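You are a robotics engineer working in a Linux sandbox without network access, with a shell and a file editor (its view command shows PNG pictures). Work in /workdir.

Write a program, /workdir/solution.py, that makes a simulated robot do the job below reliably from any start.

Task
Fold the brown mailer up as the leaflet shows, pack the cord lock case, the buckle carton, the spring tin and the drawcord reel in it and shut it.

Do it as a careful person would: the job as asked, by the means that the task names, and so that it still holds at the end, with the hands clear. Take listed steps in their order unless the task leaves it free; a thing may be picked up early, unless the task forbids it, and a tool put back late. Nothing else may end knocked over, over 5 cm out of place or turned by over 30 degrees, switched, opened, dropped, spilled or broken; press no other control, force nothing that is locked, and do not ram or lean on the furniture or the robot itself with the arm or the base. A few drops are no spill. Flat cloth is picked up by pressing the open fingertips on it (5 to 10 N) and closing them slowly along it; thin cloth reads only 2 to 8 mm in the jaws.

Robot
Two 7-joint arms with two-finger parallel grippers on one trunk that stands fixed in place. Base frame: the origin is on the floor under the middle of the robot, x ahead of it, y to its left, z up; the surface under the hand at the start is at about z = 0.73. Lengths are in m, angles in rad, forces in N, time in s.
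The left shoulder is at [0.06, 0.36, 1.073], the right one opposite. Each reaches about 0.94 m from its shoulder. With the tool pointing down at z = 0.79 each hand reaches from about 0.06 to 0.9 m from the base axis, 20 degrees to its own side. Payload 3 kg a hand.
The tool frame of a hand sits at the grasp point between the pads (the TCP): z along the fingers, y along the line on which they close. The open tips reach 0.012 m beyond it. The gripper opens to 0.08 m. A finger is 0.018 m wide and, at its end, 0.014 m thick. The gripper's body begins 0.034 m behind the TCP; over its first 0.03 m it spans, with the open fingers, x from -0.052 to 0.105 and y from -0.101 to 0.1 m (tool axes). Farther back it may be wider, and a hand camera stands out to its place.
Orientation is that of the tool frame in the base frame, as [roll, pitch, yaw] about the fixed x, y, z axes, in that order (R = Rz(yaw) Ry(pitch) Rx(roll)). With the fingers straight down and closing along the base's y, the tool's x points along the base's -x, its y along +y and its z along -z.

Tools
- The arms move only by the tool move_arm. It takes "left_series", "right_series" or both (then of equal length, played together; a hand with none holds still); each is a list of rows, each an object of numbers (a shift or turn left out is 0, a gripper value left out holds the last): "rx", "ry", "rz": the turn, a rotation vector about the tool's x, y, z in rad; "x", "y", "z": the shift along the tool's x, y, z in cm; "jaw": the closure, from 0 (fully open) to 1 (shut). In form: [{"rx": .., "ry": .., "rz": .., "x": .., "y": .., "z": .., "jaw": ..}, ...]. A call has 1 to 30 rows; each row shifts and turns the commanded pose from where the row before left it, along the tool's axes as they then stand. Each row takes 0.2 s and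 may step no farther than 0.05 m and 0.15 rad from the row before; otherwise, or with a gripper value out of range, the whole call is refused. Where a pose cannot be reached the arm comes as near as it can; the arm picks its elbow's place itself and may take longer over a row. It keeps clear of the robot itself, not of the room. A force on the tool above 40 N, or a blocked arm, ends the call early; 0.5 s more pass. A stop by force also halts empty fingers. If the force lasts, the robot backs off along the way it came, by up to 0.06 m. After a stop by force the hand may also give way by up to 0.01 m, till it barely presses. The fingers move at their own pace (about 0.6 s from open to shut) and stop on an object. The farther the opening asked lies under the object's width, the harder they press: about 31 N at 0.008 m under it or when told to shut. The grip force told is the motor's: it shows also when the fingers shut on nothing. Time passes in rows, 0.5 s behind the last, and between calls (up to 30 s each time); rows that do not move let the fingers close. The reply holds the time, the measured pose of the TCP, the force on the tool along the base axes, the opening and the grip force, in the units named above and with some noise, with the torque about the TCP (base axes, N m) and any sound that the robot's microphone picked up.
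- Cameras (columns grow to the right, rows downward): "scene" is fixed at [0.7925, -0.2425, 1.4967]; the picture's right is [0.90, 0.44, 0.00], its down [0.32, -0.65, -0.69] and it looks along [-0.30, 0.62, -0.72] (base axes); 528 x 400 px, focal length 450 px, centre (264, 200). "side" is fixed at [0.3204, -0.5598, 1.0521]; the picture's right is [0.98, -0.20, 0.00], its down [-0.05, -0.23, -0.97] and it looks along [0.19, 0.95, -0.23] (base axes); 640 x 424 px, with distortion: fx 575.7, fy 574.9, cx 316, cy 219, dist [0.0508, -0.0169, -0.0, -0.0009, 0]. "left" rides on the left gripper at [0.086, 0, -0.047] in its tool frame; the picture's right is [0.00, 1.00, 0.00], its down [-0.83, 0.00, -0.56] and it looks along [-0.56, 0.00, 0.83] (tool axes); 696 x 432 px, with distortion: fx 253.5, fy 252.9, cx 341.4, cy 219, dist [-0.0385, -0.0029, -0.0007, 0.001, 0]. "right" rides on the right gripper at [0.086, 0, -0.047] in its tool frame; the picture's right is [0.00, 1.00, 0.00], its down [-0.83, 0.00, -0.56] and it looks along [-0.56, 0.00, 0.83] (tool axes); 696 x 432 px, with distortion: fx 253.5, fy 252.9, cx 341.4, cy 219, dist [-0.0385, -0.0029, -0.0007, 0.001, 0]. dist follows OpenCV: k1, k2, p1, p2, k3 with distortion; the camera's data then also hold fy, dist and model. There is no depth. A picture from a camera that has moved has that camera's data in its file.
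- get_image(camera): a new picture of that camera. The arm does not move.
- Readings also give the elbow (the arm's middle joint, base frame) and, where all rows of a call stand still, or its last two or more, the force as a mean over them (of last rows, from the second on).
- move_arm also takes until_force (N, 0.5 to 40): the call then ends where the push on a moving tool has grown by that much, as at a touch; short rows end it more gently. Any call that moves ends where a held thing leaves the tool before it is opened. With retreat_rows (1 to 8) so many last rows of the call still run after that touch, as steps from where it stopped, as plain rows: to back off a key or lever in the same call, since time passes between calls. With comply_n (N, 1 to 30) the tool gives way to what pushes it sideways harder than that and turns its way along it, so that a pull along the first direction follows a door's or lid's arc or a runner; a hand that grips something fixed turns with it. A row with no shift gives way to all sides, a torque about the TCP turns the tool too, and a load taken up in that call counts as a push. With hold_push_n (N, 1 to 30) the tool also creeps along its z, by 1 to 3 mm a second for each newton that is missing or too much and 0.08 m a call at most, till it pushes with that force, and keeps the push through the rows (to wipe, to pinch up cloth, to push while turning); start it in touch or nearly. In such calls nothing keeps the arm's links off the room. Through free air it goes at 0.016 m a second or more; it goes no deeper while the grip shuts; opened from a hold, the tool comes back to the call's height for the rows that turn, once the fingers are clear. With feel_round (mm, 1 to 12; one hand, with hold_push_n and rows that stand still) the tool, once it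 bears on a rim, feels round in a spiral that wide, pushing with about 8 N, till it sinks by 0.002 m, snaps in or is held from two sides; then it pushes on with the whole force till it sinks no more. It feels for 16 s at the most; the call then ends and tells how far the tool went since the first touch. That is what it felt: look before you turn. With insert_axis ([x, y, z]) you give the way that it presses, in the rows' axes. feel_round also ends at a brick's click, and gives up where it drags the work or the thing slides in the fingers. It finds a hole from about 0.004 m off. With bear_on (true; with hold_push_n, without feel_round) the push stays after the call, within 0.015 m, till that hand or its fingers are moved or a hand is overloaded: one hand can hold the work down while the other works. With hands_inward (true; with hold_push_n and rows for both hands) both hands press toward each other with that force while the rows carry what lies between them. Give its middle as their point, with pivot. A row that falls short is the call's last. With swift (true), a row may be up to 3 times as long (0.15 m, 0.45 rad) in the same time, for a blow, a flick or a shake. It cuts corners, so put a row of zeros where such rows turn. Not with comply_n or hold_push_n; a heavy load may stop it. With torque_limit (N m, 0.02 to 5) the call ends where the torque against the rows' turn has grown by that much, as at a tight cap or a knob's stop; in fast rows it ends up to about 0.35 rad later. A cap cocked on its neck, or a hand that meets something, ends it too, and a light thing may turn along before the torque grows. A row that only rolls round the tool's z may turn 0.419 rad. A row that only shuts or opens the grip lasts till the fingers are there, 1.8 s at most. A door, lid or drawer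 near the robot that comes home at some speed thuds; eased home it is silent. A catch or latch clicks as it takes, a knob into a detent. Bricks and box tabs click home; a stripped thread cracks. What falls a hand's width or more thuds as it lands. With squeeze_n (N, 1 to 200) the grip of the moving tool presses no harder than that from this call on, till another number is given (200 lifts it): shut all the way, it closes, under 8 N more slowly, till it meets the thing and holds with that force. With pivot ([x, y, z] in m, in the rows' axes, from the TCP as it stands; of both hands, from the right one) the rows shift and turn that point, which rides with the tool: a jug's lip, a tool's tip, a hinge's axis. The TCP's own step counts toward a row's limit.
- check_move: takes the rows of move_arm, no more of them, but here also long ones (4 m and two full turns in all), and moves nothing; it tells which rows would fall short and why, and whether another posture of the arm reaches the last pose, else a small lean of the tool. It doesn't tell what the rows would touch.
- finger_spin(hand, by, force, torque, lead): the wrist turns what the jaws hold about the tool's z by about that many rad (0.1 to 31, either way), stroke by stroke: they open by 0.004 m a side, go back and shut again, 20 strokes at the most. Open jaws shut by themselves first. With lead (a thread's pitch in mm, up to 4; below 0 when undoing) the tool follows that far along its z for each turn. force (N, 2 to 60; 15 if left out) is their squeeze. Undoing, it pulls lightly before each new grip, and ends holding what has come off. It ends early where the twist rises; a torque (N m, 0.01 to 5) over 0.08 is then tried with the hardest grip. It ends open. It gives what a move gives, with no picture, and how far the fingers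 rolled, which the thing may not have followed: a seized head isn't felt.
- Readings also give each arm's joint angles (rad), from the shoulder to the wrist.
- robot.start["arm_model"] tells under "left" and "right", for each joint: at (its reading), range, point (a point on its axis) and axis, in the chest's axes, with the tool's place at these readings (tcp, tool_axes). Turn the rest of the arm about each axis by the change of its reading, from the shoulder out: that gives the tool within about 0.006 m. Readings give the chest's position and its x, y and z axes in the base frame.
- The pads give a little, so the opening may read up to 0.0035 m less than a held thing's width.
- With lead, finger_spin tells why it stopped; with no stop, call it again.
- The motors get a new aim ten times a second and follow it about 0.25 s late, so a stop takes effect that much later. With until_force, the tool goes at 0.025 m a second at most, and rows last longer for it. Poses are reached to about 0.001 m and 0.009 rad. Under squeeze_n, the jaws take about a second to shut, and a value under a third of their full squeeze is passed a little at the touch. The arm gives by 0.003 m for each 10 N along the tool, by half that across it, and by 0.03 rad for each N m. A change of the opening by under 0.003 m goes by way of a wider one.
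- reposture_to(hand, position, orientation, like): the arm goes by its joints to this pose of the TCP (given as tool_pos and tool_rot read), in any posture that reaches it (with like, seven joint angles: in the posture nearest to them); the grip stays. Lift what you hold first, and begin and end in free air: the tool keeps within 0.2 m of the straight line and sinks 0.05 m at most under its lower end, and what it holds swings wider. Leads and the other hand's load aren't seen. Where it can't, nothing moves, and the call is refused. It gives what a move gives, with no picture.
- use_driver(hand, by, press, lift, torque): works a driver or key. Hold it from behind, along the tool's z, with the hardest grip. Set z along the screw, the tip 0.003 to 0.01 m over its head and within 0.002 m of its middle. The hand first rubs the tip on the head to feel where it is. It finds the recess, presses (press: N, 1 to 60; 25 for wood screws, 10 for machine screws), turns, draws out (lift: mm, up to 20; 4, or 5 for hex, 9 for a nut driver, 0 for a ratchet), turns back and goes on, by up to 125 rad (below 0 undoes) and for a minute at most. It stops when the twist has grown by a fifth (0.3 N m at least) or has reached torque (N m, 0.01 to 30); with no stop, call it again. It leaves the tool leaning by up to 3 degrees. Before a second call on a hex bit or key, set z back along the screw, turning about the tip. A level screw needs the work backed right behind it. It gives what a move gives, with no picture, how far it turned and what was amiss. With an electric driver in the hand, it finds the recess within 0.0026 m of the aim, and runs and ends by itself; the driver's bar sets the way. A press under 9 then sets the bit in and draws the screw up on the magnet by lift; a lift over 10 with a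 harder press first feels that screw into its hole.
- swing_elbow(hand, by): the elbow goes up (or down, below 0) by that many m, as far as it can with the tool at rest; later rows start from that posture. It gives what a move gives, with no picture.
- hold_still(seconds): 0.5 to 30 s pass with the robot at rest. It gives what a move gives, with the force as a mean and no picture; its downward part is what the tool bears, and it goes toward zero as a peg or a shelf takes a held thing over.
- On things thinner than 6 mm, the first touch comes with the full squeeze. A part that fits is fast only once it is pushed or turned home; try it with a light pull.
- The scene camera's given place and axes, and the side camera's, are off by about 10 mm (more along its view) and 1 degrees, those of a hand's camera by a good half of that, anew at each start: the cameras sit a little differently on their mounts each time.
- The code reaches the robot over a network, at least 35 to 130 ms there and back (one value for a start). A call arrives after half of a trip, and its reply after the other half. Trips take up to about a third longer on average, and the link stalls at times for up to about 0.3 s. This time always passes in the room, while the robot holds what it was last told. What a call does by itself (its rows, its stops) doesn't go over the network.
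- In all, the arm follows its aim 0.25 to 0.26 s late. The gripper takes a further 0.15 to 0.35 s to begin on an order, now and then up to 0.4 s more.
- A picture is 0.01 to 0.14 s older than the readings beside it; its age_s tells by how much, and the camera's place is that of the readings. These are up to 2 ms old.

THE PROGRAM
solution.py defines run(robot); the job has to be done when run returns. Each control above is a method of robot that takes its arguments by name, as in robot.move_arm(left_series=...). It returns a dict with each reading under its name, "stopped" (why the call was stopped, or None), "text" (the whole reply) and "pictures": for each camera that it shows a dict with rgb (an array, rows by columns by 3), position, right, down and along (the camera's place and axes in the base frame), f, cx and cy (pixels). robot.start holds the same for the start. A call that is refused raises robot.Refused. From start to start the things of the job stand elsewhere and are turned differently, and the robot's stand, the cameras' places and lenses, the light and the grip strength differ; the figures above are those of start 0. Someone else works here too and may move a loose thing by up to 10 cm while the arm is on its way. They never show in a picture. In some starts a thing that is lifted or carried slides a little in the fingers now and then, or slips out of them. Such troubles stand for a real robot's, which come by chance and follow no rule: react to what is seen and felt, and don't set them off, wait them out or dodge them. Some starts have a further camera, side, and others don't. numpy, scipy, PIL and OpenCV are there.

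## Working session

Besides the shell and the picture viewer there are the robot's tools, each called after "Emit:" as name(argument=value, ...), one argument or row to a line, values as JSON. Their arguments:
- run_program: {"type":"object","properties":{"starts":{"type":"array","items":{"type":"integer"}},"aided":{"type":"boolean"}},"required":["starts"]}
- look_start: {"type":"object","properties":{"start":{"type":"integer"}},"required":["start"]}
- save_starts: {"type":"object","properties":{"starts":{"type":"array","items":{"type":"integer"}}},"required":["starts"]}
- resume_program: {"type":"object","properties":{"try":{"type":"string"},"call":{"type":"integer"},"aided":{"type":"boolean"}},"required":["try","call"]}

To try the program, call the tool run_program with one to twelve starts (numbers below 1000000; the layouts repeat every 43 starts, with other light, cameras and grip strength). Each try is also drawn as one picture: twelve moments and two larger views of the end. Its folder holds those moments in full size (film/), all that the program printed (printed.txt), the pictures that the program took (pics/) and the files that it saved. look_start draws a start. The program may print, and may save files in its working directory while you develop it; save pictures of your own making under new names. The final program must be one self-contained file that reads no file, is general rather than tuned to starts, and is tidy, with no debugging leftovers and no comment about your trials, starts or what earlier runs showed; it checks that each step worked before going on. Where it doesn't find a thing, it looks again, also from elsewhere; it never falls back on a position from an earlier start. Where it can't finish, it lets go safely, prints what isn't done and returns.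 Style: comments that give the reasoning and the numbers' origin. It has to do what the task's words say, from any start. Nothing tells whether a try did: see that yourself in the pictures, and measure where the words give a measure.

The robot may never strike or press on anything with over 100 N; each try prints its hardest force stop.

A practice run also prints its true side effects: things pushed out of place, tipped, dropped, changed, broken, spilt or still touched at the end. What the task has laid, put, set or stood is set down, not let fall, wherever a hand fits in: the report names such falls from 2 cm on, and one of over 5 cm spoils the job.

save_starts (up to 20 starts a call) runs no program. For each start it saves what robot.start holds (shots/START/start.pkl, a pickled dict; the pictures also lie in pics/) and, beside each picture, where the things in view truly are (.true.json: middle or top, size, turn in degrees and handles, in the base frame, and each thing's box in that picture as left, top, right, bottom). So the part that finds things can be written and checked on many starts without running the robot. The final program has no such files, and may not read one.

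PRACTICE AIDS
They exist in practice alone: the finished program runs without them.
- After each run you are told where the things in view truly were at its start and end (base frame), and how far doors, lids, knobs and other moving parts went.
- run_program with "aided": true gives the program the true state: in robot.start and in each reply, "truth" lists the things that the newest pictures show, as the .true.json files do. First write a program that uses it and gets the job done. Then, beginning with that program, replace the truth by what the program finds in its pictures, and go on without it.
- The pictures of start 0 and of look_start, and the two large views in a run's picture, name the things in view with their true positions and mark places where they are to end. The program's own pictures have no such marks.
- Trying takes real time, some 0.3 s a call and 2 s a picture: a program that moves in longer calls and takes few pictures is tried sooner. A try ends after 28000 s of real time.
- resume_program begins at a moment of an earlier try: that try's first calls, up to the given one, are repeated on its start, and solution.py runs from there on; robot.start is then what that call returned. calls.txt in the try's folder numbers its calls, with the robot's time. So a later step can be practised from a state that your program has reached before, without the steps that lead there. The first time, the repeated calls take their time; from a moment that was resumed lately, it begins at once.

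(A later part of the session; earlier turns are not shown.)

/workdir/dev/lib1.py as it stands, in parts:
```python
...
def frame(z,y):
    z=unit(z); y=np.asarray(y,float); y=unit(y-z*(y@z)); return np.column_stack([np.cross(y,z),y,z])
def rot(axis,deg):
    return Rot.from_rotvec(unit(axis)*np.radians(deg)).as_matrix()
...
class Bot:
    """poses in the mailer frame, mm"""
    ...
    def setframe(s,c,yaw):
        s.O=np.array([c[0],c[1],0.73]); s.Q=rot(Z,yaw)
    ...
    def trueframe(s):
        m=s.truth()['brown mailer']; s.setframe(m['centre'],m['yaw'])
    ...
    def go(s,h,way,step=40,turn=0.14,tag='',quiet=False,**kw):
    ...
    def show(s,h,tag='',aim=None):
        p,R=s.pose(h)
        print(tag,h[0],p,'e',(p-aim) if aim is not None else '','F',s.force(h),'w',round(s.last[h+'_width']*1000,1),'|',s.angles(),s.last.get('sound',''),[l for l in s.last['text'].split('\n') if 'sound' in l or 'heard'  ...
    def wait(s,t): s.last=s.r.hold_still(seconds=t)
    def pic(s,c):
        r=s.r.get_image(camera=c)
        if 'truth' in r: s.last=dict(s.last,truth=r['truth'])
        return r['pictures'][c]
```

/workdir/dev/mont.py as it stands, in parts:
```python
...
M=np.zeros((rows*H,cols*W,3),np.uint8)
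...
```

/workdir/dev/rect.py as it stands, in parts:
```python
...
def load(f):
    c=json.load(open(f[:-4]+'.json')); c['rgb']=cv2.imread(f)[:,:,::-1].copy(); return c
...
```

```bash
cd /workdir/dev && cat > e5.py <<'E'
def run(robot):
    b=Bot(robot); b.trueframe()
    R0=frame(-Z,Y)
    b.go('right',[([300,-60,250],frame(-Z,-X),1)],quiet=1)
    b.go('left',[([-60,0,250],R0,0),([0,0,60],R0)],quiet=1)
    b.go('left',[([0,0,22],R0)],step=10,quiet=1)
    b.go('left',[([0,0,12],R0)]*3,step=3,tag='press')
    b.setframe([0.369,0.13],-90)
    b.go('left',[([0,0,12],R0)]*2,step=6,turn=0.04,tag='drag')
    b.go('left',[([0,0,50],R0)],step=10,tag='up')
    b.trueframe()
    RL=rot(Y,-12)@rot(X,-12)@frame(-Z,X)
    b.go('left',[([-40,25,80],RL,1),([-40,25,40],RL)],quiet=1)
    b.go('left',[([-40,25,25],RL)],step=8,quiet=1)
    b.go('left',[([-40,25,13],RL)]*3,step=3,tag='press')
    RT=rot(X,35)@frame(-Z,-X)
    def Q(th,r=45):
        a=np.radians(th)
        return (np.array([55,-55.5-r*np.cos(a)-1.5*np.sin(a),1.5+r*np.sin(a)-1.5*np.cos(a)])-RT@[-9,0,12],RT)
    b.go('right',[([100,-150,100],RT),(Q(0)[0]+[0,-25,20],RT)],quiet=1)
    b.go('right',[(Q(0)[0]+[0,-25,-12],RT)],step=8,quiet=1)
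    b.go('right',[(Q(0)[0]+[0,0,-15],RT)],step=8,tag='under')
    b.pic('side')
    lo=0
    for th in [30,60,90,110,130]:
        b.go('right',[Q(t) for t in range(lo,th+1,5)]+[Q(th)]*3,step=8,tag=f'push{th}')
        lo=max(-10,th-55)
        b.go('right',[Q(t) for t in range(th,lo-1,-5)],step=15,tag='free'); b.wait(2); b.show('right','2s')
        if th==110:
            b.wait(15); b.show('right','17s')
            b.go('right',[Q(t) for t in range(lo,th+1,5)]+[Q(th)]*3,step=8,tag=f'push{th}'); b.wait(10)
            b.go('right',[Q(t) for t in range(th,lo-1,-5)],step=15,tag='free after 10s'); b.wait(2); b.show('right','2s')
    b.pic('side')
E
cat lib1.py e5.py > ../solution.py
```

```text
(no output)
```

Emit:
run_program(
  starts=[0],
  aided=true,
)

```text
start 0: the program ran to its end; ended at 102 s after 34 calls; force stops 5, the hardest at 57 N; side effects: sample box is still touched; picture: runs/019_start0/film.png
truly, at the start (base frame, m): brown mailer middle [0.448, 0.131, 0.731], turned -64.0 degrees; cord lock case middle [0.448, 0.426, 0.741], turned 75.0 degrees; brown mailer inside top [0.451, 0.133, 0.733], turned -64.0 degrees; buckle carton middle [0.6, 0.409, 0.74], turned -19.0 degrees; spring tin middle [0.742, 0.546, 0.74], turned 11.0 degrees; drawcord reel middle [0.36, 0.527, 0.74], turned 147.0 degrees; brown mailer right outer wall middle [0.501, 0.021, 0.731], turned to -0.0 degrees (shut 90.0, open 0.0); brown mailer right wall top middle [0.515, -0.008, 0.731], turned to 0.0 degrees (shut 90.0, open 0.0); brown mailer right front ear middle [0.422, -0.008, 0.731], turned to -0.0 degrees (shut 90.0, open 0.0); brown mailer right back ear middle [0.572, 0.065, 0.731], turned to 0.0 degrees (shut 90.0, open 0.0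); brown mailer right inner wall middle [0.529, -0.037, 0.731], turned to 0.0 degrees (shut 90.0, open 0.0); brown mailer front wall middle [0.372, 0.095, 0.731], turned to 0.0 degrees (shut 90.0, open 0.0); brown mailer back wall middle [0.524, 0.168, 0.731], turned to -0.0 degrees (shut 90.0, open 0.0); brown mailer right lid wing middle [0.644, 0.112, 0.731], turned to 0.0 degrees (shut 90.0, open 0.0); brown mailer lid middle [0.598, 0.204, 0.731], turned to -0.0 degrees (shut 90.0, open 0.0); liner ring middle [0.475, -0.165, 0.75], turned -90.0 degrees
truly, at the end (base frame, m): brown mailer middle [0.407, 0.13, 0.731], turned -72.0 degrees; cord lock case middle [0.448, 0.426, 0.741], turned 75.0 degrees; brown mailer inside top [0.41, 0.131, 0.733], turned -72.0 degrees; buckle carton middle [0.6, 0.409, 0.74], turned -19.0 degrees; spring tin middle [0.742, 0.546, 0.74], turned 11.0 degrees; drawcord reel middle [0.36, 0.527, 0.74], turned 147.0 degrees; brown mailer front wall middle [0.327, 0.104, 0.731], turned to -0.0 degrees (shut 90.0, open 0.0); brown mailer back wall middle [0.487, 0.157, 0.732], turned to 0.0 degrees (shut 90.0, open 0.0); brown mailer right front ear middle [0.363, -0.005, 0.732], turned to 0.4 degrees (shut 90.0, open 0.0); brown mailer left outer wall middle [0.368, 0.246, 0.732], turned to 0.0 degrees (shut 90.0, open 0.0); brown mailer left back ear middle [0.45, 0.265, 0.732], turned to 0.1 degrees (shut 90.0, open 0.0); brown mailer left wall top middle [0.358, 0.277, 0.732], turned to -0.0 degrees (shut 90.0, open 0.0); brown mailer right outer wall middle [0.445, 0.014, 0.731], turned to -0.0 degrees (shut 90.0, open 0.0); brown mailer left front ear middle [0.292, 0.213, 0.732], turned to 0.0 degrees (shut 90.0, open 0.0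); brown mailer right wall top middle [0.455, -0.017, 0.732], turned to 0.0 degrees (shut 90.0, open 0.0); brown mailer left inner wall middle [0.348, 0.307, 0.732], turned to -0.0 degrees (shut 90.0, open 0.0)
truly, parts that move: brown mailer right outer wall turns from 90 (shut) to 0 (open) degrees: -0 at the start, -0 to -0 on the way, -0 at the end; brown mailer right wall top turns from 90 (shut) to 0 (open) degrees: 0 at the start, 0 to 0.1 on the way, 0 at the end; brown mailer right front ear turns from 90 (shut) to 0 (open) degrees: -0 at the start, -0 to 0.4 on the way, 0.4 at the end; brown mailer right back ear turns from 90 (shut) to 0 (open) degrees: 0 at the start, 0 to 0 on the way, 0 at the end; brown mailer right inner wall turns from 90 (shut) to 0 (open) degrees: 0 at the start, 0 to 0 on the way, 0 at the end; brown mailer front wall turns from 90 (shut) to 0 (open) degrees: 0 at the start, -0.8 to 0 on the way, -0 at the end; brown mailer back wall turns from 90 (shut) to 0 (open) degrees: -0 at the start, -0 to 0.3 on the way, 0 at the end; brown mailer right lid wing turns from 90 (shut) to 0 (open) degrees: 0 at the start, 0 to 0 on the way, 0 at the end
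e [ 1.7  1.3 21.3] F [ 1.7 -1.6  4.7] w 0.1 |  M[-0.6  1.3  2. ] y-72.0 t0  
2s r [  56.7 -112.5   18.1] e  F [ 0.4 -1.9  4.5] w 0.1 |  M[-0.6  1.3  2. ] y-72.0 t0  
NOTE ['stops so far: 4, the hardest at 57 N']
STOP stopped in row 4 (right hand): the force on the tool passed its limit at 57 N (the readings are from after the stop); the commanded pose is now the measured one
push60 r [  56.1 -115.3   16.7] e [  1.1 -21.7 -27.7] F [ 1.  -1.6 -1.1] w 0.2 | F=-1 M[-0.6  1.3  2. ] y-72.0 t0  
NOTE ['stops so far: 4, the hardest at 57 N']
free r [  56.  -109.9   17.7] e [1.  4.8 9.1] F [ 2.3  4.  26.6] w 0.2 |  M[-0.6  1.3  2. ] y-71.0 t0  
2s r [  56.  -109.9   17.7] e  F [ 2.9  3.2 25.7] w 0.2 |  M[-0.6  1.3  2. ] y-71.0 t0  
NOTE ['stops so far: 5, the hardest at 57 N']
STOP stopped in row 3 (right hand): the force on the tool passed its limit at 51 N (the readings are from after the stop); the commanded pose is now the measured one
push90 r [  55.9 -110.3   18.2] e [  0.9 -39.1 -33. ] F [0.1 0.5 4. ] w 0.3 |  M[0. 0. 2.] y-72.0 t0  
NOTE ['stops so far: 5, the hardest at 57 N']
free r [  54.9 -107.3   29.6] e [-0.1  0.2 -1.1] F [ 0.4 -0.4 -1. ] w 0.1 |  M[0. 0. 2.] y-72.0 t0  
2s r [  55.  -107.1   29.7] e  F [ 0.2 -1.1 -0.2] w 0.1 |  M[0. 0. 2.] y-72.0 t0  
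NOTE ['stops so far: 5, the hardest at 57 N']
push110 r [ 54.9 -55.9  48.9] e [-0.1 -0.1 -0.1] F [-0.3  0.5  0.2] w 0.1 |  M[0. 0. 2.] y-72.0 t0  
NOTE ['stops so far: 5, the hardest at 57 N']
free r [ 54.8 -96.1  42.7] e [-0.2  0.7  0.5] F [0.  0.4 0.3] w 0.1 |  M[0.3 0.9 1. ] y-72.0 t0  
2s r [ 54.9 -96.   42.7] e  F [-0.2  0.5  0.9] w 0.1 |  M[0.3 0.9 1. ] y-72.0 t0  
17s r [ 54.9 -96.   42.7] e  F [0.1 0.2 0. ] w 0.1 |  M[0.3 0.9 1. ] y-72.0 t0  
NOTE ['stops so far: 5, the hardest at 57 N']
push110 r [ 55.7 -56.3  49.9] e [ 0.7 -0.5  0.9] F [ 0.6  0.3 -0.5] w 0.1 |  M[0.3 0.9 1. ] y-72.0 t0  
NOTE ['stops so far: 5, the hardest at 57 N']
free after 10s r [ 54.8 -97.   40.9] e [-0.2 -0.2 -1.3] F [-0.  -0.3  0.2] w 0.1 |  M[1.3 0.6 1. ] y-72.0 t0  
2s r [ 54.7 -96.9  41. ] e  F [0.  0.1 0. ] w 0.1 |  M[1.3 0.6 1. ] y-72.0 t0  
NOTE ['stops so far: 5, the hardest at 57 N']
push130 r [ 54.9 -42.2  42. ] e [-0.1 -0.2  0.4] F [ 0.5 -0.6 -0.1] w 0.1 |  M[1.3 0.6 1. ] y-72.0 t0  
NOTE ['stops so far: 5, the hardest at 57 N']
free r [ 54.2 -82.3  48.3] e [-0.8  0.5 -0.9] F [-0.4 -0.4  0.3] w 0.1 |  M[1.6 1.6 1. ] y-72.0 t0  
2s r [ 54.1 -82.3  48.4] e  F [-0.2  1.1  0.5] w 0.1 |  M[1.6 1.6 1. ] y-72.0 t0
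```

```bash
cd /workdir; ls; ls dev; cat dev/lib1.py; cat dev/e5.py
```

```text
dev
pics
runs
shots
solution.py
start0
e1.py
e2.py
e3.py
e4.py
e5.py
lib0.py
lib1.py
mont.py
rect.py
import numpy as np, cv2, pickle, json
from scipy.spatial.transform import Rotation as Rot
np.set_printoptions(precision=1,suppress=True,linewidth=160)
def unit(v):
    v=np.asarray(v,float); return v/np.linalg.norm(v)
def frame(z,y):
    z=unit(z); y=np.asarray(y,float); y=unit(y-z*(y@z)); return np.column_stack([np.cross(y,z),y,z])
def rot(axis,deg):
    return Rot.from_rotvec(unit(axis)*np.radians(deg)).as_matrix()
X,Y,Z=np.eye(3)
DOWN=frame([0,0,-1],[0,1,0])
SHORT={'front wall':'F','back wall':'B','lid':'L','tuck flap':'T'}
for s_,k_ in (('left','l'),('right','r')):
    for a_,b_ in (('outer wall','O'),('wall top','P'),('inner wall','I'),('front ear','fe'),('back ear','be'),('lid wing','W')): SHORT[s_+' '+a_]=k_+b_
class Bot:
    """poses in the mailer frame, mm"""
    def __init__(s,robot):
        s.r=robot; s.last=robot.start; s.O=np.zeros(3); s.Q=np.eye(3)
        s.cmd={h:s.wpose(h) for h in ('left','right')}
    def wpose(s,h):
        return np.array(s.last[h+'_tool_pos']),Rot.from_euler('xyz',s.last[h+'_tool_rot']).as_matrix()
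    def setframe(s,c,yaw):
        s.O=np.array([c[0],c[1],0.73]); s.Q=rot(Z,yaw)
    def truth(s):
        t=s.last.get('truth'); t=t['things'] if isinstance(t,dict) else t
        return {x['name']:x for x in t}
    def trueframe(s):
        m=s.truth()['brown mailer']; s.setframe(m['centre'],m['yaw'])
    def angles(s):
        T=s.truth(); o=' '.join(f"{SHORT[n[13:]]}={t['now']:.0f}" for n,t in sorted(T.items()) if 'now' in t and n[13:] in SHORT and abs(t['now'])>0.5)
        if 'brown mailer' in T:
            m=T['brown mailer']; o+=f" M{s.Q.T@(np.array(m['centre'])-s.O)*1000} y{m['yaw']} t{m['tilt']}"
        return o
    def W(s,p,R): return s.O+s.Q@np.asarray(p,float)/1000, s.Q@R
    def pose(s,h):
        p,R=s.wpose(h); return s.Q.T@(p-s.O)*1000,s.Q.T@R
    def cpose(s,h):
        p,R=s.cmd[h]; return s.Q.T@(p-s.O)*1000,s.Q.T@R
    def force(s,h): return s.Q.T@np.array(s.last[h+'_ft_force'])
    def rows(s,h,way,step,turn):
        out=[]; p,R=s.cmd[h]
        for (q,Q,*j) in way:
            q,Q=s.W(q,Q); rv=Rot.from_matrix(R.T@Q).as_rotvec()
            n=max(1,int(np.ceil(np.linalg.norm(q-p)*1000/step-1e-6)),int(np.ceil(np.linalg.norm(rv)/turn)))
            d=(q-p)/n
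            for i in range(n):
                t=R.T@d*100
                row=dict(x=t[0],y=t[1],z=t[2],rx=rv[0]/n,ry=rv[1]/n,rz=rv[2]/n)
                if j and j[0] is not None: row['jaw']=j[0]
                R=R@Rot.from_rotvec(rv/n).as_matrix(); p=p+d
                out.append(({k:float(v) for k,v in row.items()},(p,R)))
        return out
    def go(s,h,way,step=40,turn=0.14,tag='',quiet=False,**kw):
        rows=s.rows(h,way,step,turn)
        for i in range(0,len(rows),30):
            part=rows[i:i+30]
            s.last=s.r.move_arm(**{h+'_series':[r for r,_ in part]},**kw)
            s.cmd[h]=part[-1][1]
            notes=[l for l in s.last['text'].split('\n') if not l.startswith(('clock','left_','right_','chest','left joints allow','right joints allow','stopped'))]
            if notes: print('NOTE',notes); s.cmd[h]=s.wpose(h)
            if s.last['stopped']:
                print('STOP',s.last['stopped']); s.cmd[h]=s.wpose(h); break
        if not quiet: s.show(h,tag,way[-1][0])
        return s.last
    def show(s,h,tag='',aim=None):
        p,R=s.pose(h)
        print(tag,h[0],p,'e',(p-aim) if aim is not None else '','F',s.force(h),'w',round(s.last[h+'_width']*1000,1),'|',s.angles(),s.last.get('sound',''),[l for l in s.last['text'].split('\n') if 'sound' in l or 'heard' in l] or '')
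    def wait(s,t): s.last=s.r.hold_still(seconds=t)
    def pic(s,c):
        r=s.r.get_image(camera=c)
        if 'truth' in r: s.last=dict(s.last,truth=r['truth'])
        return r['pictures'][c]
def run(robot):
    b=Bot(robot); b.trueframe()
    R0=frame(-Z,Y)
    b.go('right',[([300,-60,250],frame(-Z,-X),1)],quiet=1)
    b.go('left',[([-60,0,250],R0,0),([0,0,60],R0)],quiet=1)
    b.go('left',[([0,0,22],R0)],step=10,quiet=1)
    b.go('left',[([0,0,12],R0)]*3,step=3,tag='press')
    b.setframe([0.369,0.13],-90)
    b.go('left',[([0,0,12],R0)]*2,step=6,turn=0.04,tag='drag')
    b.go('left',[([0,0,50],R0)],step=10,tag='up')
    b.trueframe()
    RL=rot(Y,-12)@rot(X,-12)@frame(-Z,X)
    b.go('left',[([-40,25,80],RL,1),([-40,25,40],RL)],quiet=1)
    b.go('left',[([-40,25,25],RL)],step=8,quiet=1)
    b.go('left',[([-40,25,13],RL)]*3,step=3,tag='press')
    RT=rot(X,35)@frame(-Z,-X)
    def Q(th,r=45):
        a=np.radians(th)
        return (np.array([55,-55.5-r*np.cos(a)-1.5*np.sin(a),1.5+r*np.sin(a)-1.5*np.cos(a)])-RT@[-9,0,12],RT)
    b.go('right',[([100,-150,100],RT),(Q(0)[0]+[0,-25,20],RT)],quiet=1)
    b.go('right',[(Q(0)[0]+[0,-25,-12],RT)],step=8,quiet=1)
    b.go('right',[(Q(0)[0]+[0,0,-15],RT)],step=8,tag='under')
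    b.pic('side')
    lo=0
    for th in [30,60,90,110,130]:
        b.go('right',[Q(t) for t in range(lo,th+1,5)]+[Q(th)]*3,step=8,tag=f'push{th}')
        lo=max(-10,th-55)
        b.go('right',[Q(t) for t in range(th,lo-1,-5)],step=15,tag='free'); b.wait(2); b.show('right','2s')
        if th==110:
            b.wait(15); b.show('right','17s')
            b.go('right',[Q(t) for t in range(lo,th+1,5)]+[Q(th)]*3,step=8,tag=f'push{th}'); b.wait(10)
            b.go('right',[Q(t) for t in range(th,lo-1,-5)],step=15,tag='free after 10s'); b.wait(2); b.show('right','2s')
    b.pic('side')
```

```bash
cd /workdir; head -c 3500 runs/019_start0/printed.txt; ls runs/019_start0 runs/019_start0/pics; cat dev/rect.py dev/mont.py
```

```text
press l [ 0.3 -0.6 15.3] e [ 0.3 -0.6  3.3] F [-0.4 -1.   9.7] w 79.8 |  M[-0.4 -0.9  1. ] y-64.0 t0  
drag l [ 1.   1.9 15.2] e [1.  1.9 3.2] F [ 1.4  2.6 10.7] w 79.5 |  M[-1. 37.  1.] y-71.0 t0  
up l [ 0.4  1.  49.8] e [ 0.4  1.  -0.2] F [ 0.4 -0.8 -0.4] w 79.9 |  M[-1. 36.  2.] y-71.0 t0  
press l [-40.4  26.1  17. ] e [-0.4  1.1  4. ] F [-2.3 -0.7 13.5] w 0.1 |  M[0. 0. 1.] y-71.0 t0  
NOTE ['stops so far: 1, the hardest at 51 N']
STOP stopped in row 3 (right hand): the force on the tool passed its limit at 51 N (the readings are from after the stop); the commanded pose is now the measured one
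under r [  53.6 -139.9    6.9] e [ -1.4 -25.1  17.2] F [ 1.2 -1.6  3.2] w 0.0 |  M[0. 0. 1.] y-72.0 t0  
NOTE ['stops so far: 2, the hardest at 53 N']
STOP stopped in row 4 (right hand): the force on the tool passed its limit at 53 N (the readings are from after the stop); the commanded pose is now the measured one
push30 r [  53.3 -140.     7. ] e [ -1.7 -30.5 -20.4] F [-1.6 -5.4  4.2] w 0.0 |  M[0.3 0.9 1. ] y-72.0 t0  
NOTE ['stops so far: 3, the hardest at 53 N']
STOP stopped in row 11 (right hand): the force on the tool passed its limit at 51 N (the readings are from after the stop); the commanded pose is now the measured one
free r [  56.7 -112.5   18.2] e [ 1.7  1.3 21.3] F [ 1.7 -1.6  4.7] w 0.1 |  M[-0.6  1.3  2. ] y-72.0 t0  
2s r [  56.7 -112.5   18.1] e  F [ 0.4 -1.9  4.5] w 0.1 |  M[-0.6  1.3  2. ] y-72.0 t0  
NOTE ['stops so far: 4, the hardest at 57 N']
STOP stopped in row 4 (right hand): the force on the tool passed its limit at 57 N (the readings are from after the stop); the commanded pose is now the measured one
push60 r [  56.1 -115.3   16.7] e [  1.1 -21.7 -27.7] F [ 1.  -1.6 -1.1] w 0.2 | F=-1 M[-0.6  1.3  2. ] y-72.0 t0  
NOTE ['stops so far: 4, the hardest at 57 N']
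free r [  56.  -109.9   17.7] e [1.  4.8 9.1] F [ 2.3  4.  26.6] w 0.2 |  M[-0.6  1.3  2. ] y-71.0 t0  
2s r [  56.  -109.9   17.7] e  F [ 2.9  3.2 25.7] w 0.2 |  M[-0.6  1.3  2. ] y-71.0 t0  
NOTE ['stops so far: 5, the hardest at 57 N']
STOP stopped in row 3 (right hand): the force on the tool passed its limit at 51 N (the readings are from after the stop); the commanded pose is now the measured one
push90 r [  55.9 -110.3   18.2] e [  0.9 -39.1 -33. ] F [0.1 0.5 4. ] w 0.3 |  M[0. 0. 2.] y-72.0 t0  
NOTE ['stops so far: 5, the hardest at 57 N']
free r [  54.9 -107.3   29.6] e [-0.1  0.2 -1.1] F [ 0.4 -0.4 -1. ] w 0.1 |  M[0. 0. 2.] y-72.0 t0  
2s r [  55.  -107.1   29.7] e  F [ 0.2 -1.1 -0.2] w 0.1 |  M[0. 0. 2.] y-72.0 t0  
NOTE ['stops so far: 5, the hardest at 57 N']
push110 r [ 54.9 -55.9  48.9] e [-0.1 -0.1 -0.1] F [-0.3  0.5  0.2] w 0.1 |  M[0. 0. 2.] y-72.0 t0  
NOTE ['stops so far: 5, the hardest at 57 N']
free r [ 54.8 -96.1  42.7] e [-0.2  0.7  0.5] F [0.  0.4 0.3] w 0.1 |  M[0.3 0.9 1. ] y-72.0 t0  
2s r [ 54.9 -96.   42.7] e  F [-0.2  0.5  0.9] w 0.1 |  M[0.3 0.9 1. ] y-72.0 t0  
17s r [ 54.9 -96.   42.7] e  F [0.1 0.2 0. ] w 0.1 |  M[0.3 0.9 1. ] y-72.0 t0  
NOTE ['stops so far: 5, the hardest at 57 N']
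push110 r [ 55.7 -56.3  49.9] e [ 0.7 -0.5  0.9] F [ 0.6  0.3 -0.5] w 0.1 |  M[0.3 0.9 1. ] y-72.0 t0  
NOTE ['stops so far: 5, the hardest at 57 N']
free after 10s r [ 54.8 -97.   40.9] e [-0.2 -0.2 -1.3] F [-0.  -0.3  0.2] w 0.1 |  M[1.3 0.6 1. ] y-72.0 t0  
2s r [ 54.7 -96.9  41. ] e  F [0.  0.1 0. ] w 0.1 |  M[1.3 0.6 1. ] y-72.0 t0  
NOTE ['stops so far: 5, the hardest at 57 N']
push130 r [ 54.9 -42.2  42. ] e [-0.1 -0.2  0.4] F [ 0.5 -runs/019_start0:
calls.txt
film
film.png
pics
printed.txt
solution.py

runs/019_start0/pics:
000_left.json
000_left.png
000_right.json
000_right.png
000_scene.json
000_scene.png
000_side.json
000_side.png
017_side.json
017_side.png
047_side.json
047_side.png
import json,cv2,numpy as np
def load(f):
    c=json.load(open(f[:-4]+'.json')); c['rgb']=cv2.imread(f)[:,:,::-1].copy(); return c
def project(c,P):
    d=np.asarray(P,float)-np.array(c['position'])
    z=d@np.array(c['along']); x=d@np.array(c['right'])/z; y=d@np.array(c['down'])/z
    if 'dist' in c:
        k1,k2,p1,p2,k3=c['dist']; r2=x*x+y*y; g=1+k1*r2+k2*r2*r2+k3*r2**3
        x,y=x*g+2*p1*x*y+p2*(r2+2*x*x), y*g+p1*(r2+2*y*y)+2*p2*x*y
    return np.stack([c['f']*x+c['cx'],c.get('fy',c['f'])*y+c['cy']],-1)
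def rect(c,centre,yaw,xr,yr,z,ppm):
    a=np.radians(yaw); xs=np.arange(xr[0],xr[1],1/ppm); ys=np.arange(yr[1],yr[0],-1/ppm)
    X,Y=np.meshgrid(xs/1000,ys/1000)
    P=np.stack([centre[0]+X*np.cos(a)-Y*np.sin(a),centre[1]+X*np.sin(a)+Y*np.cos(a),np.full_like(X,z)],-1)
    uv=project(c,P).astype(np.float32)
    im=cv2.remap(c['rgb'][:,:,::-1],uv[...,0],uv[...,1],cv2.INTER_CUBIC)
    return im
def grid(im,xr,yr,ppm,step=20):
    o=im.copy()
    for x in range(int(np.ceil(xr[0]/step))*step,xr[1],step):
        u=int((x-xr[0])*ppm); cv2.line(o,(u,0),(u,o.shape[0]),(255,255,0),1); cv2.putText(im,str(x),(u+2,12),0,0.4,(0,255,255),1)
    for y in range(int(np.ceil(yr[0]/step))*step,yr[1],step):
        v=int((yr[1]-y)*ppm); cv2.line(o,(0,v),(o.shape[1],v),(255,255,0),1); cv2.putText(im,str(y),(2,v-2),0,0.4,(0,255,255),1)
    return cv2.addWeighted(im,0.85,o,0.15,0)
import sys,cv2,numpy as np
# usage: mont.py out cols scale rot files...
out,cols,scale,rt=sys.argv[1],int(sys.argv[2]),float(sys.argv[3]),int(sys.argv[4]); fs=sys.argv[5:]
ims=[]
for f in fs:
    i=cv2.imread(f)
    if rt and ('left' in f or 'right' in f): i=i[::-1,::-1].copy()
    i=cv2.resize(i,None,fx=scale,fy=scale,interpolation=cv2.INTER_CUBIC if scale>1 else cv2.INTER_AREA)
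    cv2.putText(i,f.split('/')[-1][:-4],(3,14),0,0.5,(0,255,255),1)
    ims.append(i)
H=max(i.shape[0] for i in ims);W=max(i.shape[1] for i in ims)
rows=(len(ims)+cols-1)//cols
M=np.zeros((rows*H,cols*W,3),np.uint8)
for k,i in enumerate(ims): M[k//cols*H:k//cols*H+i.shape[0],k%cols*W:k%cols*W+i.shape[1]]=i
cv2.imwrite(out,M)
```

View /workdir/start0/pics/000_scene.png

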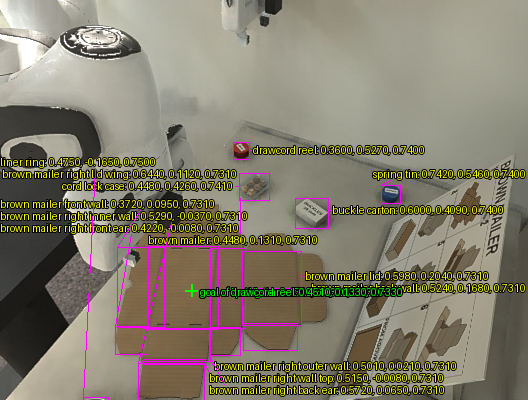

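```bash
cd /workdir; cat > dev/lay.py <<'E'
import json,glob,numpy as np,pickle
for s in range(43):
    T={}
    for f in glob.glob(f'shots/{s}/pics/*.true.json'):
        t=json.load(open(f)); t=t['things'] if isinstance(t,dict) else t
        for x in t: T[x['name']]=x
    m=T.get('brown mailer')
    o=f"{s:2d} M({m['centre'][0]:.2f},{m['centre'][1]:.2f}) {m['yaw']:5.0f} "
    for n,k in (('cord lock case','C'),('buckle carton','B'),('spring tin','S'),('drawcord reel','D')):
        x=T.get(n); o+=f" {k}({x['centre'][0]:.2f},{x['centre'][1]:.2f})" if x else f' {k}(  ?  )'
    print(o)
E
python3 dev/lay.py; python3 dev/mont.py /tmp/a.png 3 0.8 0 shots/{1,2,3,4,5,6}/pics/000_scene.png
```

```text
 0 M(0.45,0.13)   -64  C(0.45,0.43) B(0.60,0.41) S(0.74,0.55) D(0.36,0.53)
 1 M(0.41,0.12)   -76  C(0.71,0.52) B(0.65,0.33) S(0.52,0.34) D(0.43,0.52)
 2 M(0.51,0.03)  -126  C(0.66,0.27) B(0.69,0.41) S(0.70,0.49) D(0.48,0.32)
 3 M(0.57,0.22)   127  C(0.57,0.44) B(0.43,0.49) S(0.71,0.41) D(0.67,0.57)
 4 M(0.50,0.12)  -157  C(0.67,0.33) B(0.43,0.28) S(0.73,0.41) D(0.59,0.37)
 5 M(0.42,0.11)   -68  C(0.62,0.38) B(0.57,0.49) S(0.39,0.37) D(0.53,0.36)
 6 M(0.45,0.23)  -178  C(0.60,0.42) B(0.49,0.55) S(0.41,0.43) D(0.32,0.47)
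 7 M(0.45,0.14)  -129  C(0.52,0.56) B(0.38,0.38) S(0.37,0.57) D(0.48,0.47)
 8 M(0.42,0.18)  -114  C(0.70,0.32) B(0.60,0.39) S(0.56,0.49) D(0.64,0.51)
 9 M(0.50,0.14)   -46  C(0.69,0.45) B(0.58,0.53) S(0.53,0.44) D(0.45,0.44)
10 M(0.39,0.12)   -79  C(0.58,0.46) B(0.49,0.36) S(0.63,0.31) D(0.43,0.46)
11 M(0.59,0.10)   160  C(0.59,0.34) B(0.47,0.39) S(0.76,0.38) D(0.44,0.28)
12 M(0.37,0.16)   -92  C(0.71,0.54) B(0.38,0.54) S(0.48,0.48) D(0.62,0.36)
13 M(0.48,0.07)   -59  C(0.65,0.37) B(0.77,0.37) S(0.51,0.35) D(0.46,0.42)
14 M(0.45,0.04)  -105  C(0.59,0.37) B(0.60,0.24) S(0.69,0.25) D(0.46,0.47)
15 M(0.56,0.17)    37  C(0.47,0.50) B(0.61,0.51) S(0.60,0.43) D(0.83,0.43)
16 M(0.46,0.11)   151  C(0.51,0.41) B(0.69,0.28) S(0.52,0.32) D(0.60,0.36)
17 M(0.53,0.08)   -78  C(0.43,0.37) B(0.79,0.43) S(0.58,0.37) D(0.64,0.31)
18 M(0.33,0.07)   -91  C(0.64,0.24) B(0.49,0.30) S(0.60,0.52) D(0.39,0.36)
19 M(0.56,0.14)  -144  C(0.47,0.30) B(0.48,0.43) S(0.51,0.57) D(0.78,0.52)
20 M(0.46,0.17)  -118  C(0.43,0.44) B(0.59,0.53) S(0.34,0.36) D(0.51,0.45)
21 M(0.50,0.20)  -149  C(0.69,0.49) B(0.59,0.51) S(0.56,0.43) D(0.38,0.47)
22 M(0.48,0.08)  -106  C(0.63,0.32) B(0.76,0.28) S(0.46,0.35) D(0.64,0.40)
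23 M(0.49,0.13)   -97  C(0.79,0.45) B(0.54,0.47) S(0.62,0.31) D(0.69,0.42)
24 M(0.43,0.02)  -117  C(0.61,0.20) B(0.64,0.39) S(0.52,0.33) D(0.55,0.40)
25 M(0.58,0.19)  -145  C(0.60,0.43) B(0.49,0.44) S(0.67,0.53) D(0.42,0.45)
26 M(0.43,0.15)   -72  C(0.45,0.43) B(0.72,0.43) S(0.61,0.42) D(0.69,0.35)
27 M(0.46,0.13)  -147  C(0.58,0.41) B(0.70,0.43) S(0.44,0.53) D(0.46,0.34)
28 M(0.50,0.13)   -98  C(0.81,0.36) B(0.70,0.34) S(0.66,0.42) D(0.61,0.29)
29 M(0.57,0.08)  -153  C(0.70,0.36) B(0.58,0.42) S(0.50,0.29) D(0.41,0.26)
30 M(0.46,0.08)   -53  C(0.48,0.47) B(0.68,0.45) S(0.46,0.33) D(0.59,0.46)
31 M(0.48,0.17)  -109  C(0.57,0.46) B(0.44,0.40) S(0.84,0.49) D(0.68,0.46)
32 M(0.49,0.03)   -87  C(0.50,0.36) B(0.63,0.46) S(0.72,0.37) D(0.64,0.33)
33 M(0.57,0.13)   -99  C(0.45,0.46) B(0.74,0.52) S(0.60,0.58) D(0.56,0.42)
34 M(0.55,0.15)   -81  C(0.71,0.41) B(0.83,0.50) S(0.46,0.41) D(0.63,0.50)
35 M(0.53,0.05)  -159  C(0.50,0.23) B(0.57,0.25) S(0.68,0.38) D(0.66,0.48)
36 M(0.59,0.10)  -178  C(0.74,0.36) B(0.55,0.34) S(0.67,0.28) D(0.65,0.43)
37 M(0.55,0.13)   -69  C(0.60,0.53) B(0.70,0.50) S(0.60,0.40) D(0.47,0.51)
38 M(0.54,0.15)   162  C(0.53,0.42) B(0.52,0.51) S(0.64,0.42) D(0.63,0.30)
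39 M(0.43,0.14)   -32  C(0.36,0.39) B(0.52,0.58) S(0.61,0.48) D(0.49,0.46)
40 M(0.44,0.08)   142  C(0.63,0.28) B(0.45,0.33) S(0.66,0.40) D(0.73,0.39)
41 M(0.46,0.12)   144  C(0.53,0.40) B(0.67,0.38) S(0.63,0.51) D(0.37,0.34)
42 M(0.49,0.06)  -160  C(0.63,0.28) B(0.33,0.33) S(0.34,0.25) D(0.58,0.50)
```

View /tmp/a.png

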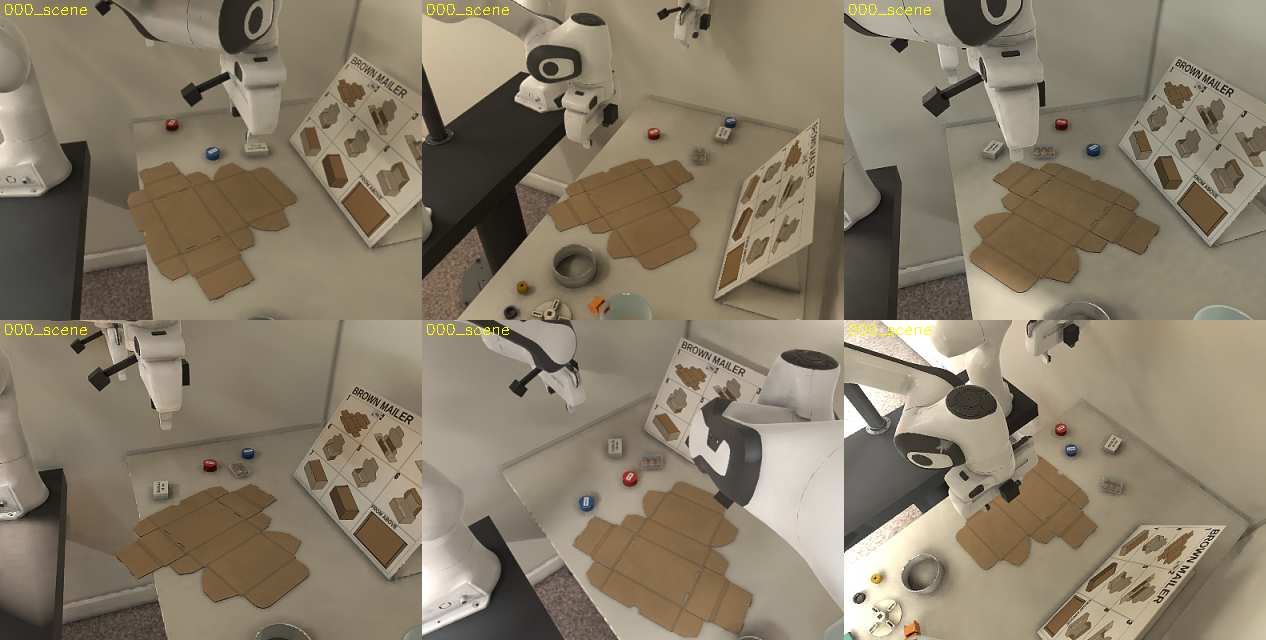

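```bash
cd /workdir; head -c 900 runs/019_start0/calls.txt; python3 - <<'E'
import json,pickle
t=json.load(open('shots/2/pics/000_scene.true.json')); t=t['things'] if isinstance(t,dict) else t
for x in t:
    if 'mailer ' not in x['name']: print({k:v for k,v in x.items() if k not in('box',)})
s=pickle.load(open('shots/2/start.pkl','rb')); print(s.keys()); print(s['arm_model']['left'])
E
```

```text
1 2.1 s move_arm
2 5.8 s move_arm
3 7.2 s move_arm
4 9.0 s move_arm
5 12.5 s move_arm
6 13.9 s move_arm
7 16.7 s move_arm
8 17.7 s move_arm
9 19.4 s move_arm
10 23.7 s move_arm
11 25.1 s move_arm
12 26.1 s move_arm
13 26.1 s get_image
14 27.4 s move_arm
15 30.0 s move_arm
16 32.6 s hold_still
17 33.8 s move_arm
18 37.2 s move_arm
19 39.7 s hold_still
20 40.7 s move_arm
21 44.3 s move_arm
22 46.9 s hold_still
23 51.2 s move_arm
24 54.2 s move_arm
25 56.8 s hold_still
26 72.3 s hold_still
27 75.9 s move_arm
28 86.5 s hold_still
29 89.5 s move_arm
30 92.0 s hold_still
31 96.4 s move_arm
32 99.4 s move_arm
33 102.0 s hold_still
34 102.0 s get_image
{'name': 'brown mailer', 'centre': [0.51, 0.026, 0.731], 'size': [0.186, 0.111, 0.003], 'yaw': -126.0, 'tilt': 0, 'foot_top_z': [0.73, 0.733]}
{'name': 'cord lock case', 'centre': [0.656, 0.269, 0.741], 'size': [0.064, 0.044, 0.022], 'yaw': 107.0, 'tilt': 0, 'foot_top_z': [0.73, 0.752]}
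{'name': 'buckle carton', 'centre': [0.695, 0.405, 0.74], 'size': [0.062, 0.04, 0.021], 'yaw': 92.0, 'tilt': 0, 'foot_top_z': [0.73, 0.751]}
{'name': 'spring tin', 'centre': [0.697, 0.487, 0.74], 'size': [0.041, 0.041, 0.02], 'yaw': -139.0, 'tilt': 0, 'foot_top_z': [0.73, 0.75]}
{'name': 'drawcord reel', 'centre': [0.482, 0.315, 0.74], 'size': [0.042, 0.042, 0.021], 'yaw': 57.0, 'tilt': 0, 'foot_top_z': [0.73, 0.751]}
dict_keys(['stopped', 'text', 'clock', 'left_tool_pos', 'left_tool_rot', 'left_ft_force', 'left_ft_torque', 'left_width', 'left_finger_force', 'left_joint angles', 'left_elbow', 'right_tool_pos', 'right_tool_rot', 'right_ft_force', 'right_ft_torque', 'right_width', 'right_finger_force', 'right_joint angles', 'right_elbow', 'chest position', 'chest axes', 'pictures', 'arm_model'])
{'at': [-0.14486, -0.12305, 0.00105, 2.29685, 0.00017, 0.96779, -0.14399], 'range': [[-2.86234, 2.86234], [-1.72788, 1.72788], [-2.86234, 2.86234], [0.10472, 3.03687], [-2.86234, 2.86234], [-0.57596, 3.12414], [-3.64774, 2.07694]], 'point': [[0.06, 0.36, 0.0], [0.06, 0.36, 0.0], [0.0216, 0.3544, 0.3136], [0.1026, 0.3661, 0.3237], [0.462, 0.4182, 0.1739], [0.462, 0.4182, 0.1739], [0.5491, 0.4308, 0.0669]], 'axis': [[0.0, 0.0, -1.0], [-0.1443, 0.9895, 0.0], [0.1215, 0.0177, -0.9924], [-0.1433, 0.9897, 0.0001], [-0.8151, -0.1181, 0.5671], [-0.1433, 0.9897, 0.0], [0.0, 0.0, 1.0]], 'slides': [False, False, False, False, False, False, False], 'tcp': [0.5491, 0.4308, -0.0331], 'tool_axes': [[-1.0, 0.0002, 0.0], [0.0002, 1.0, 0.0], [0.0, 0.0, -1.0]]}
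```

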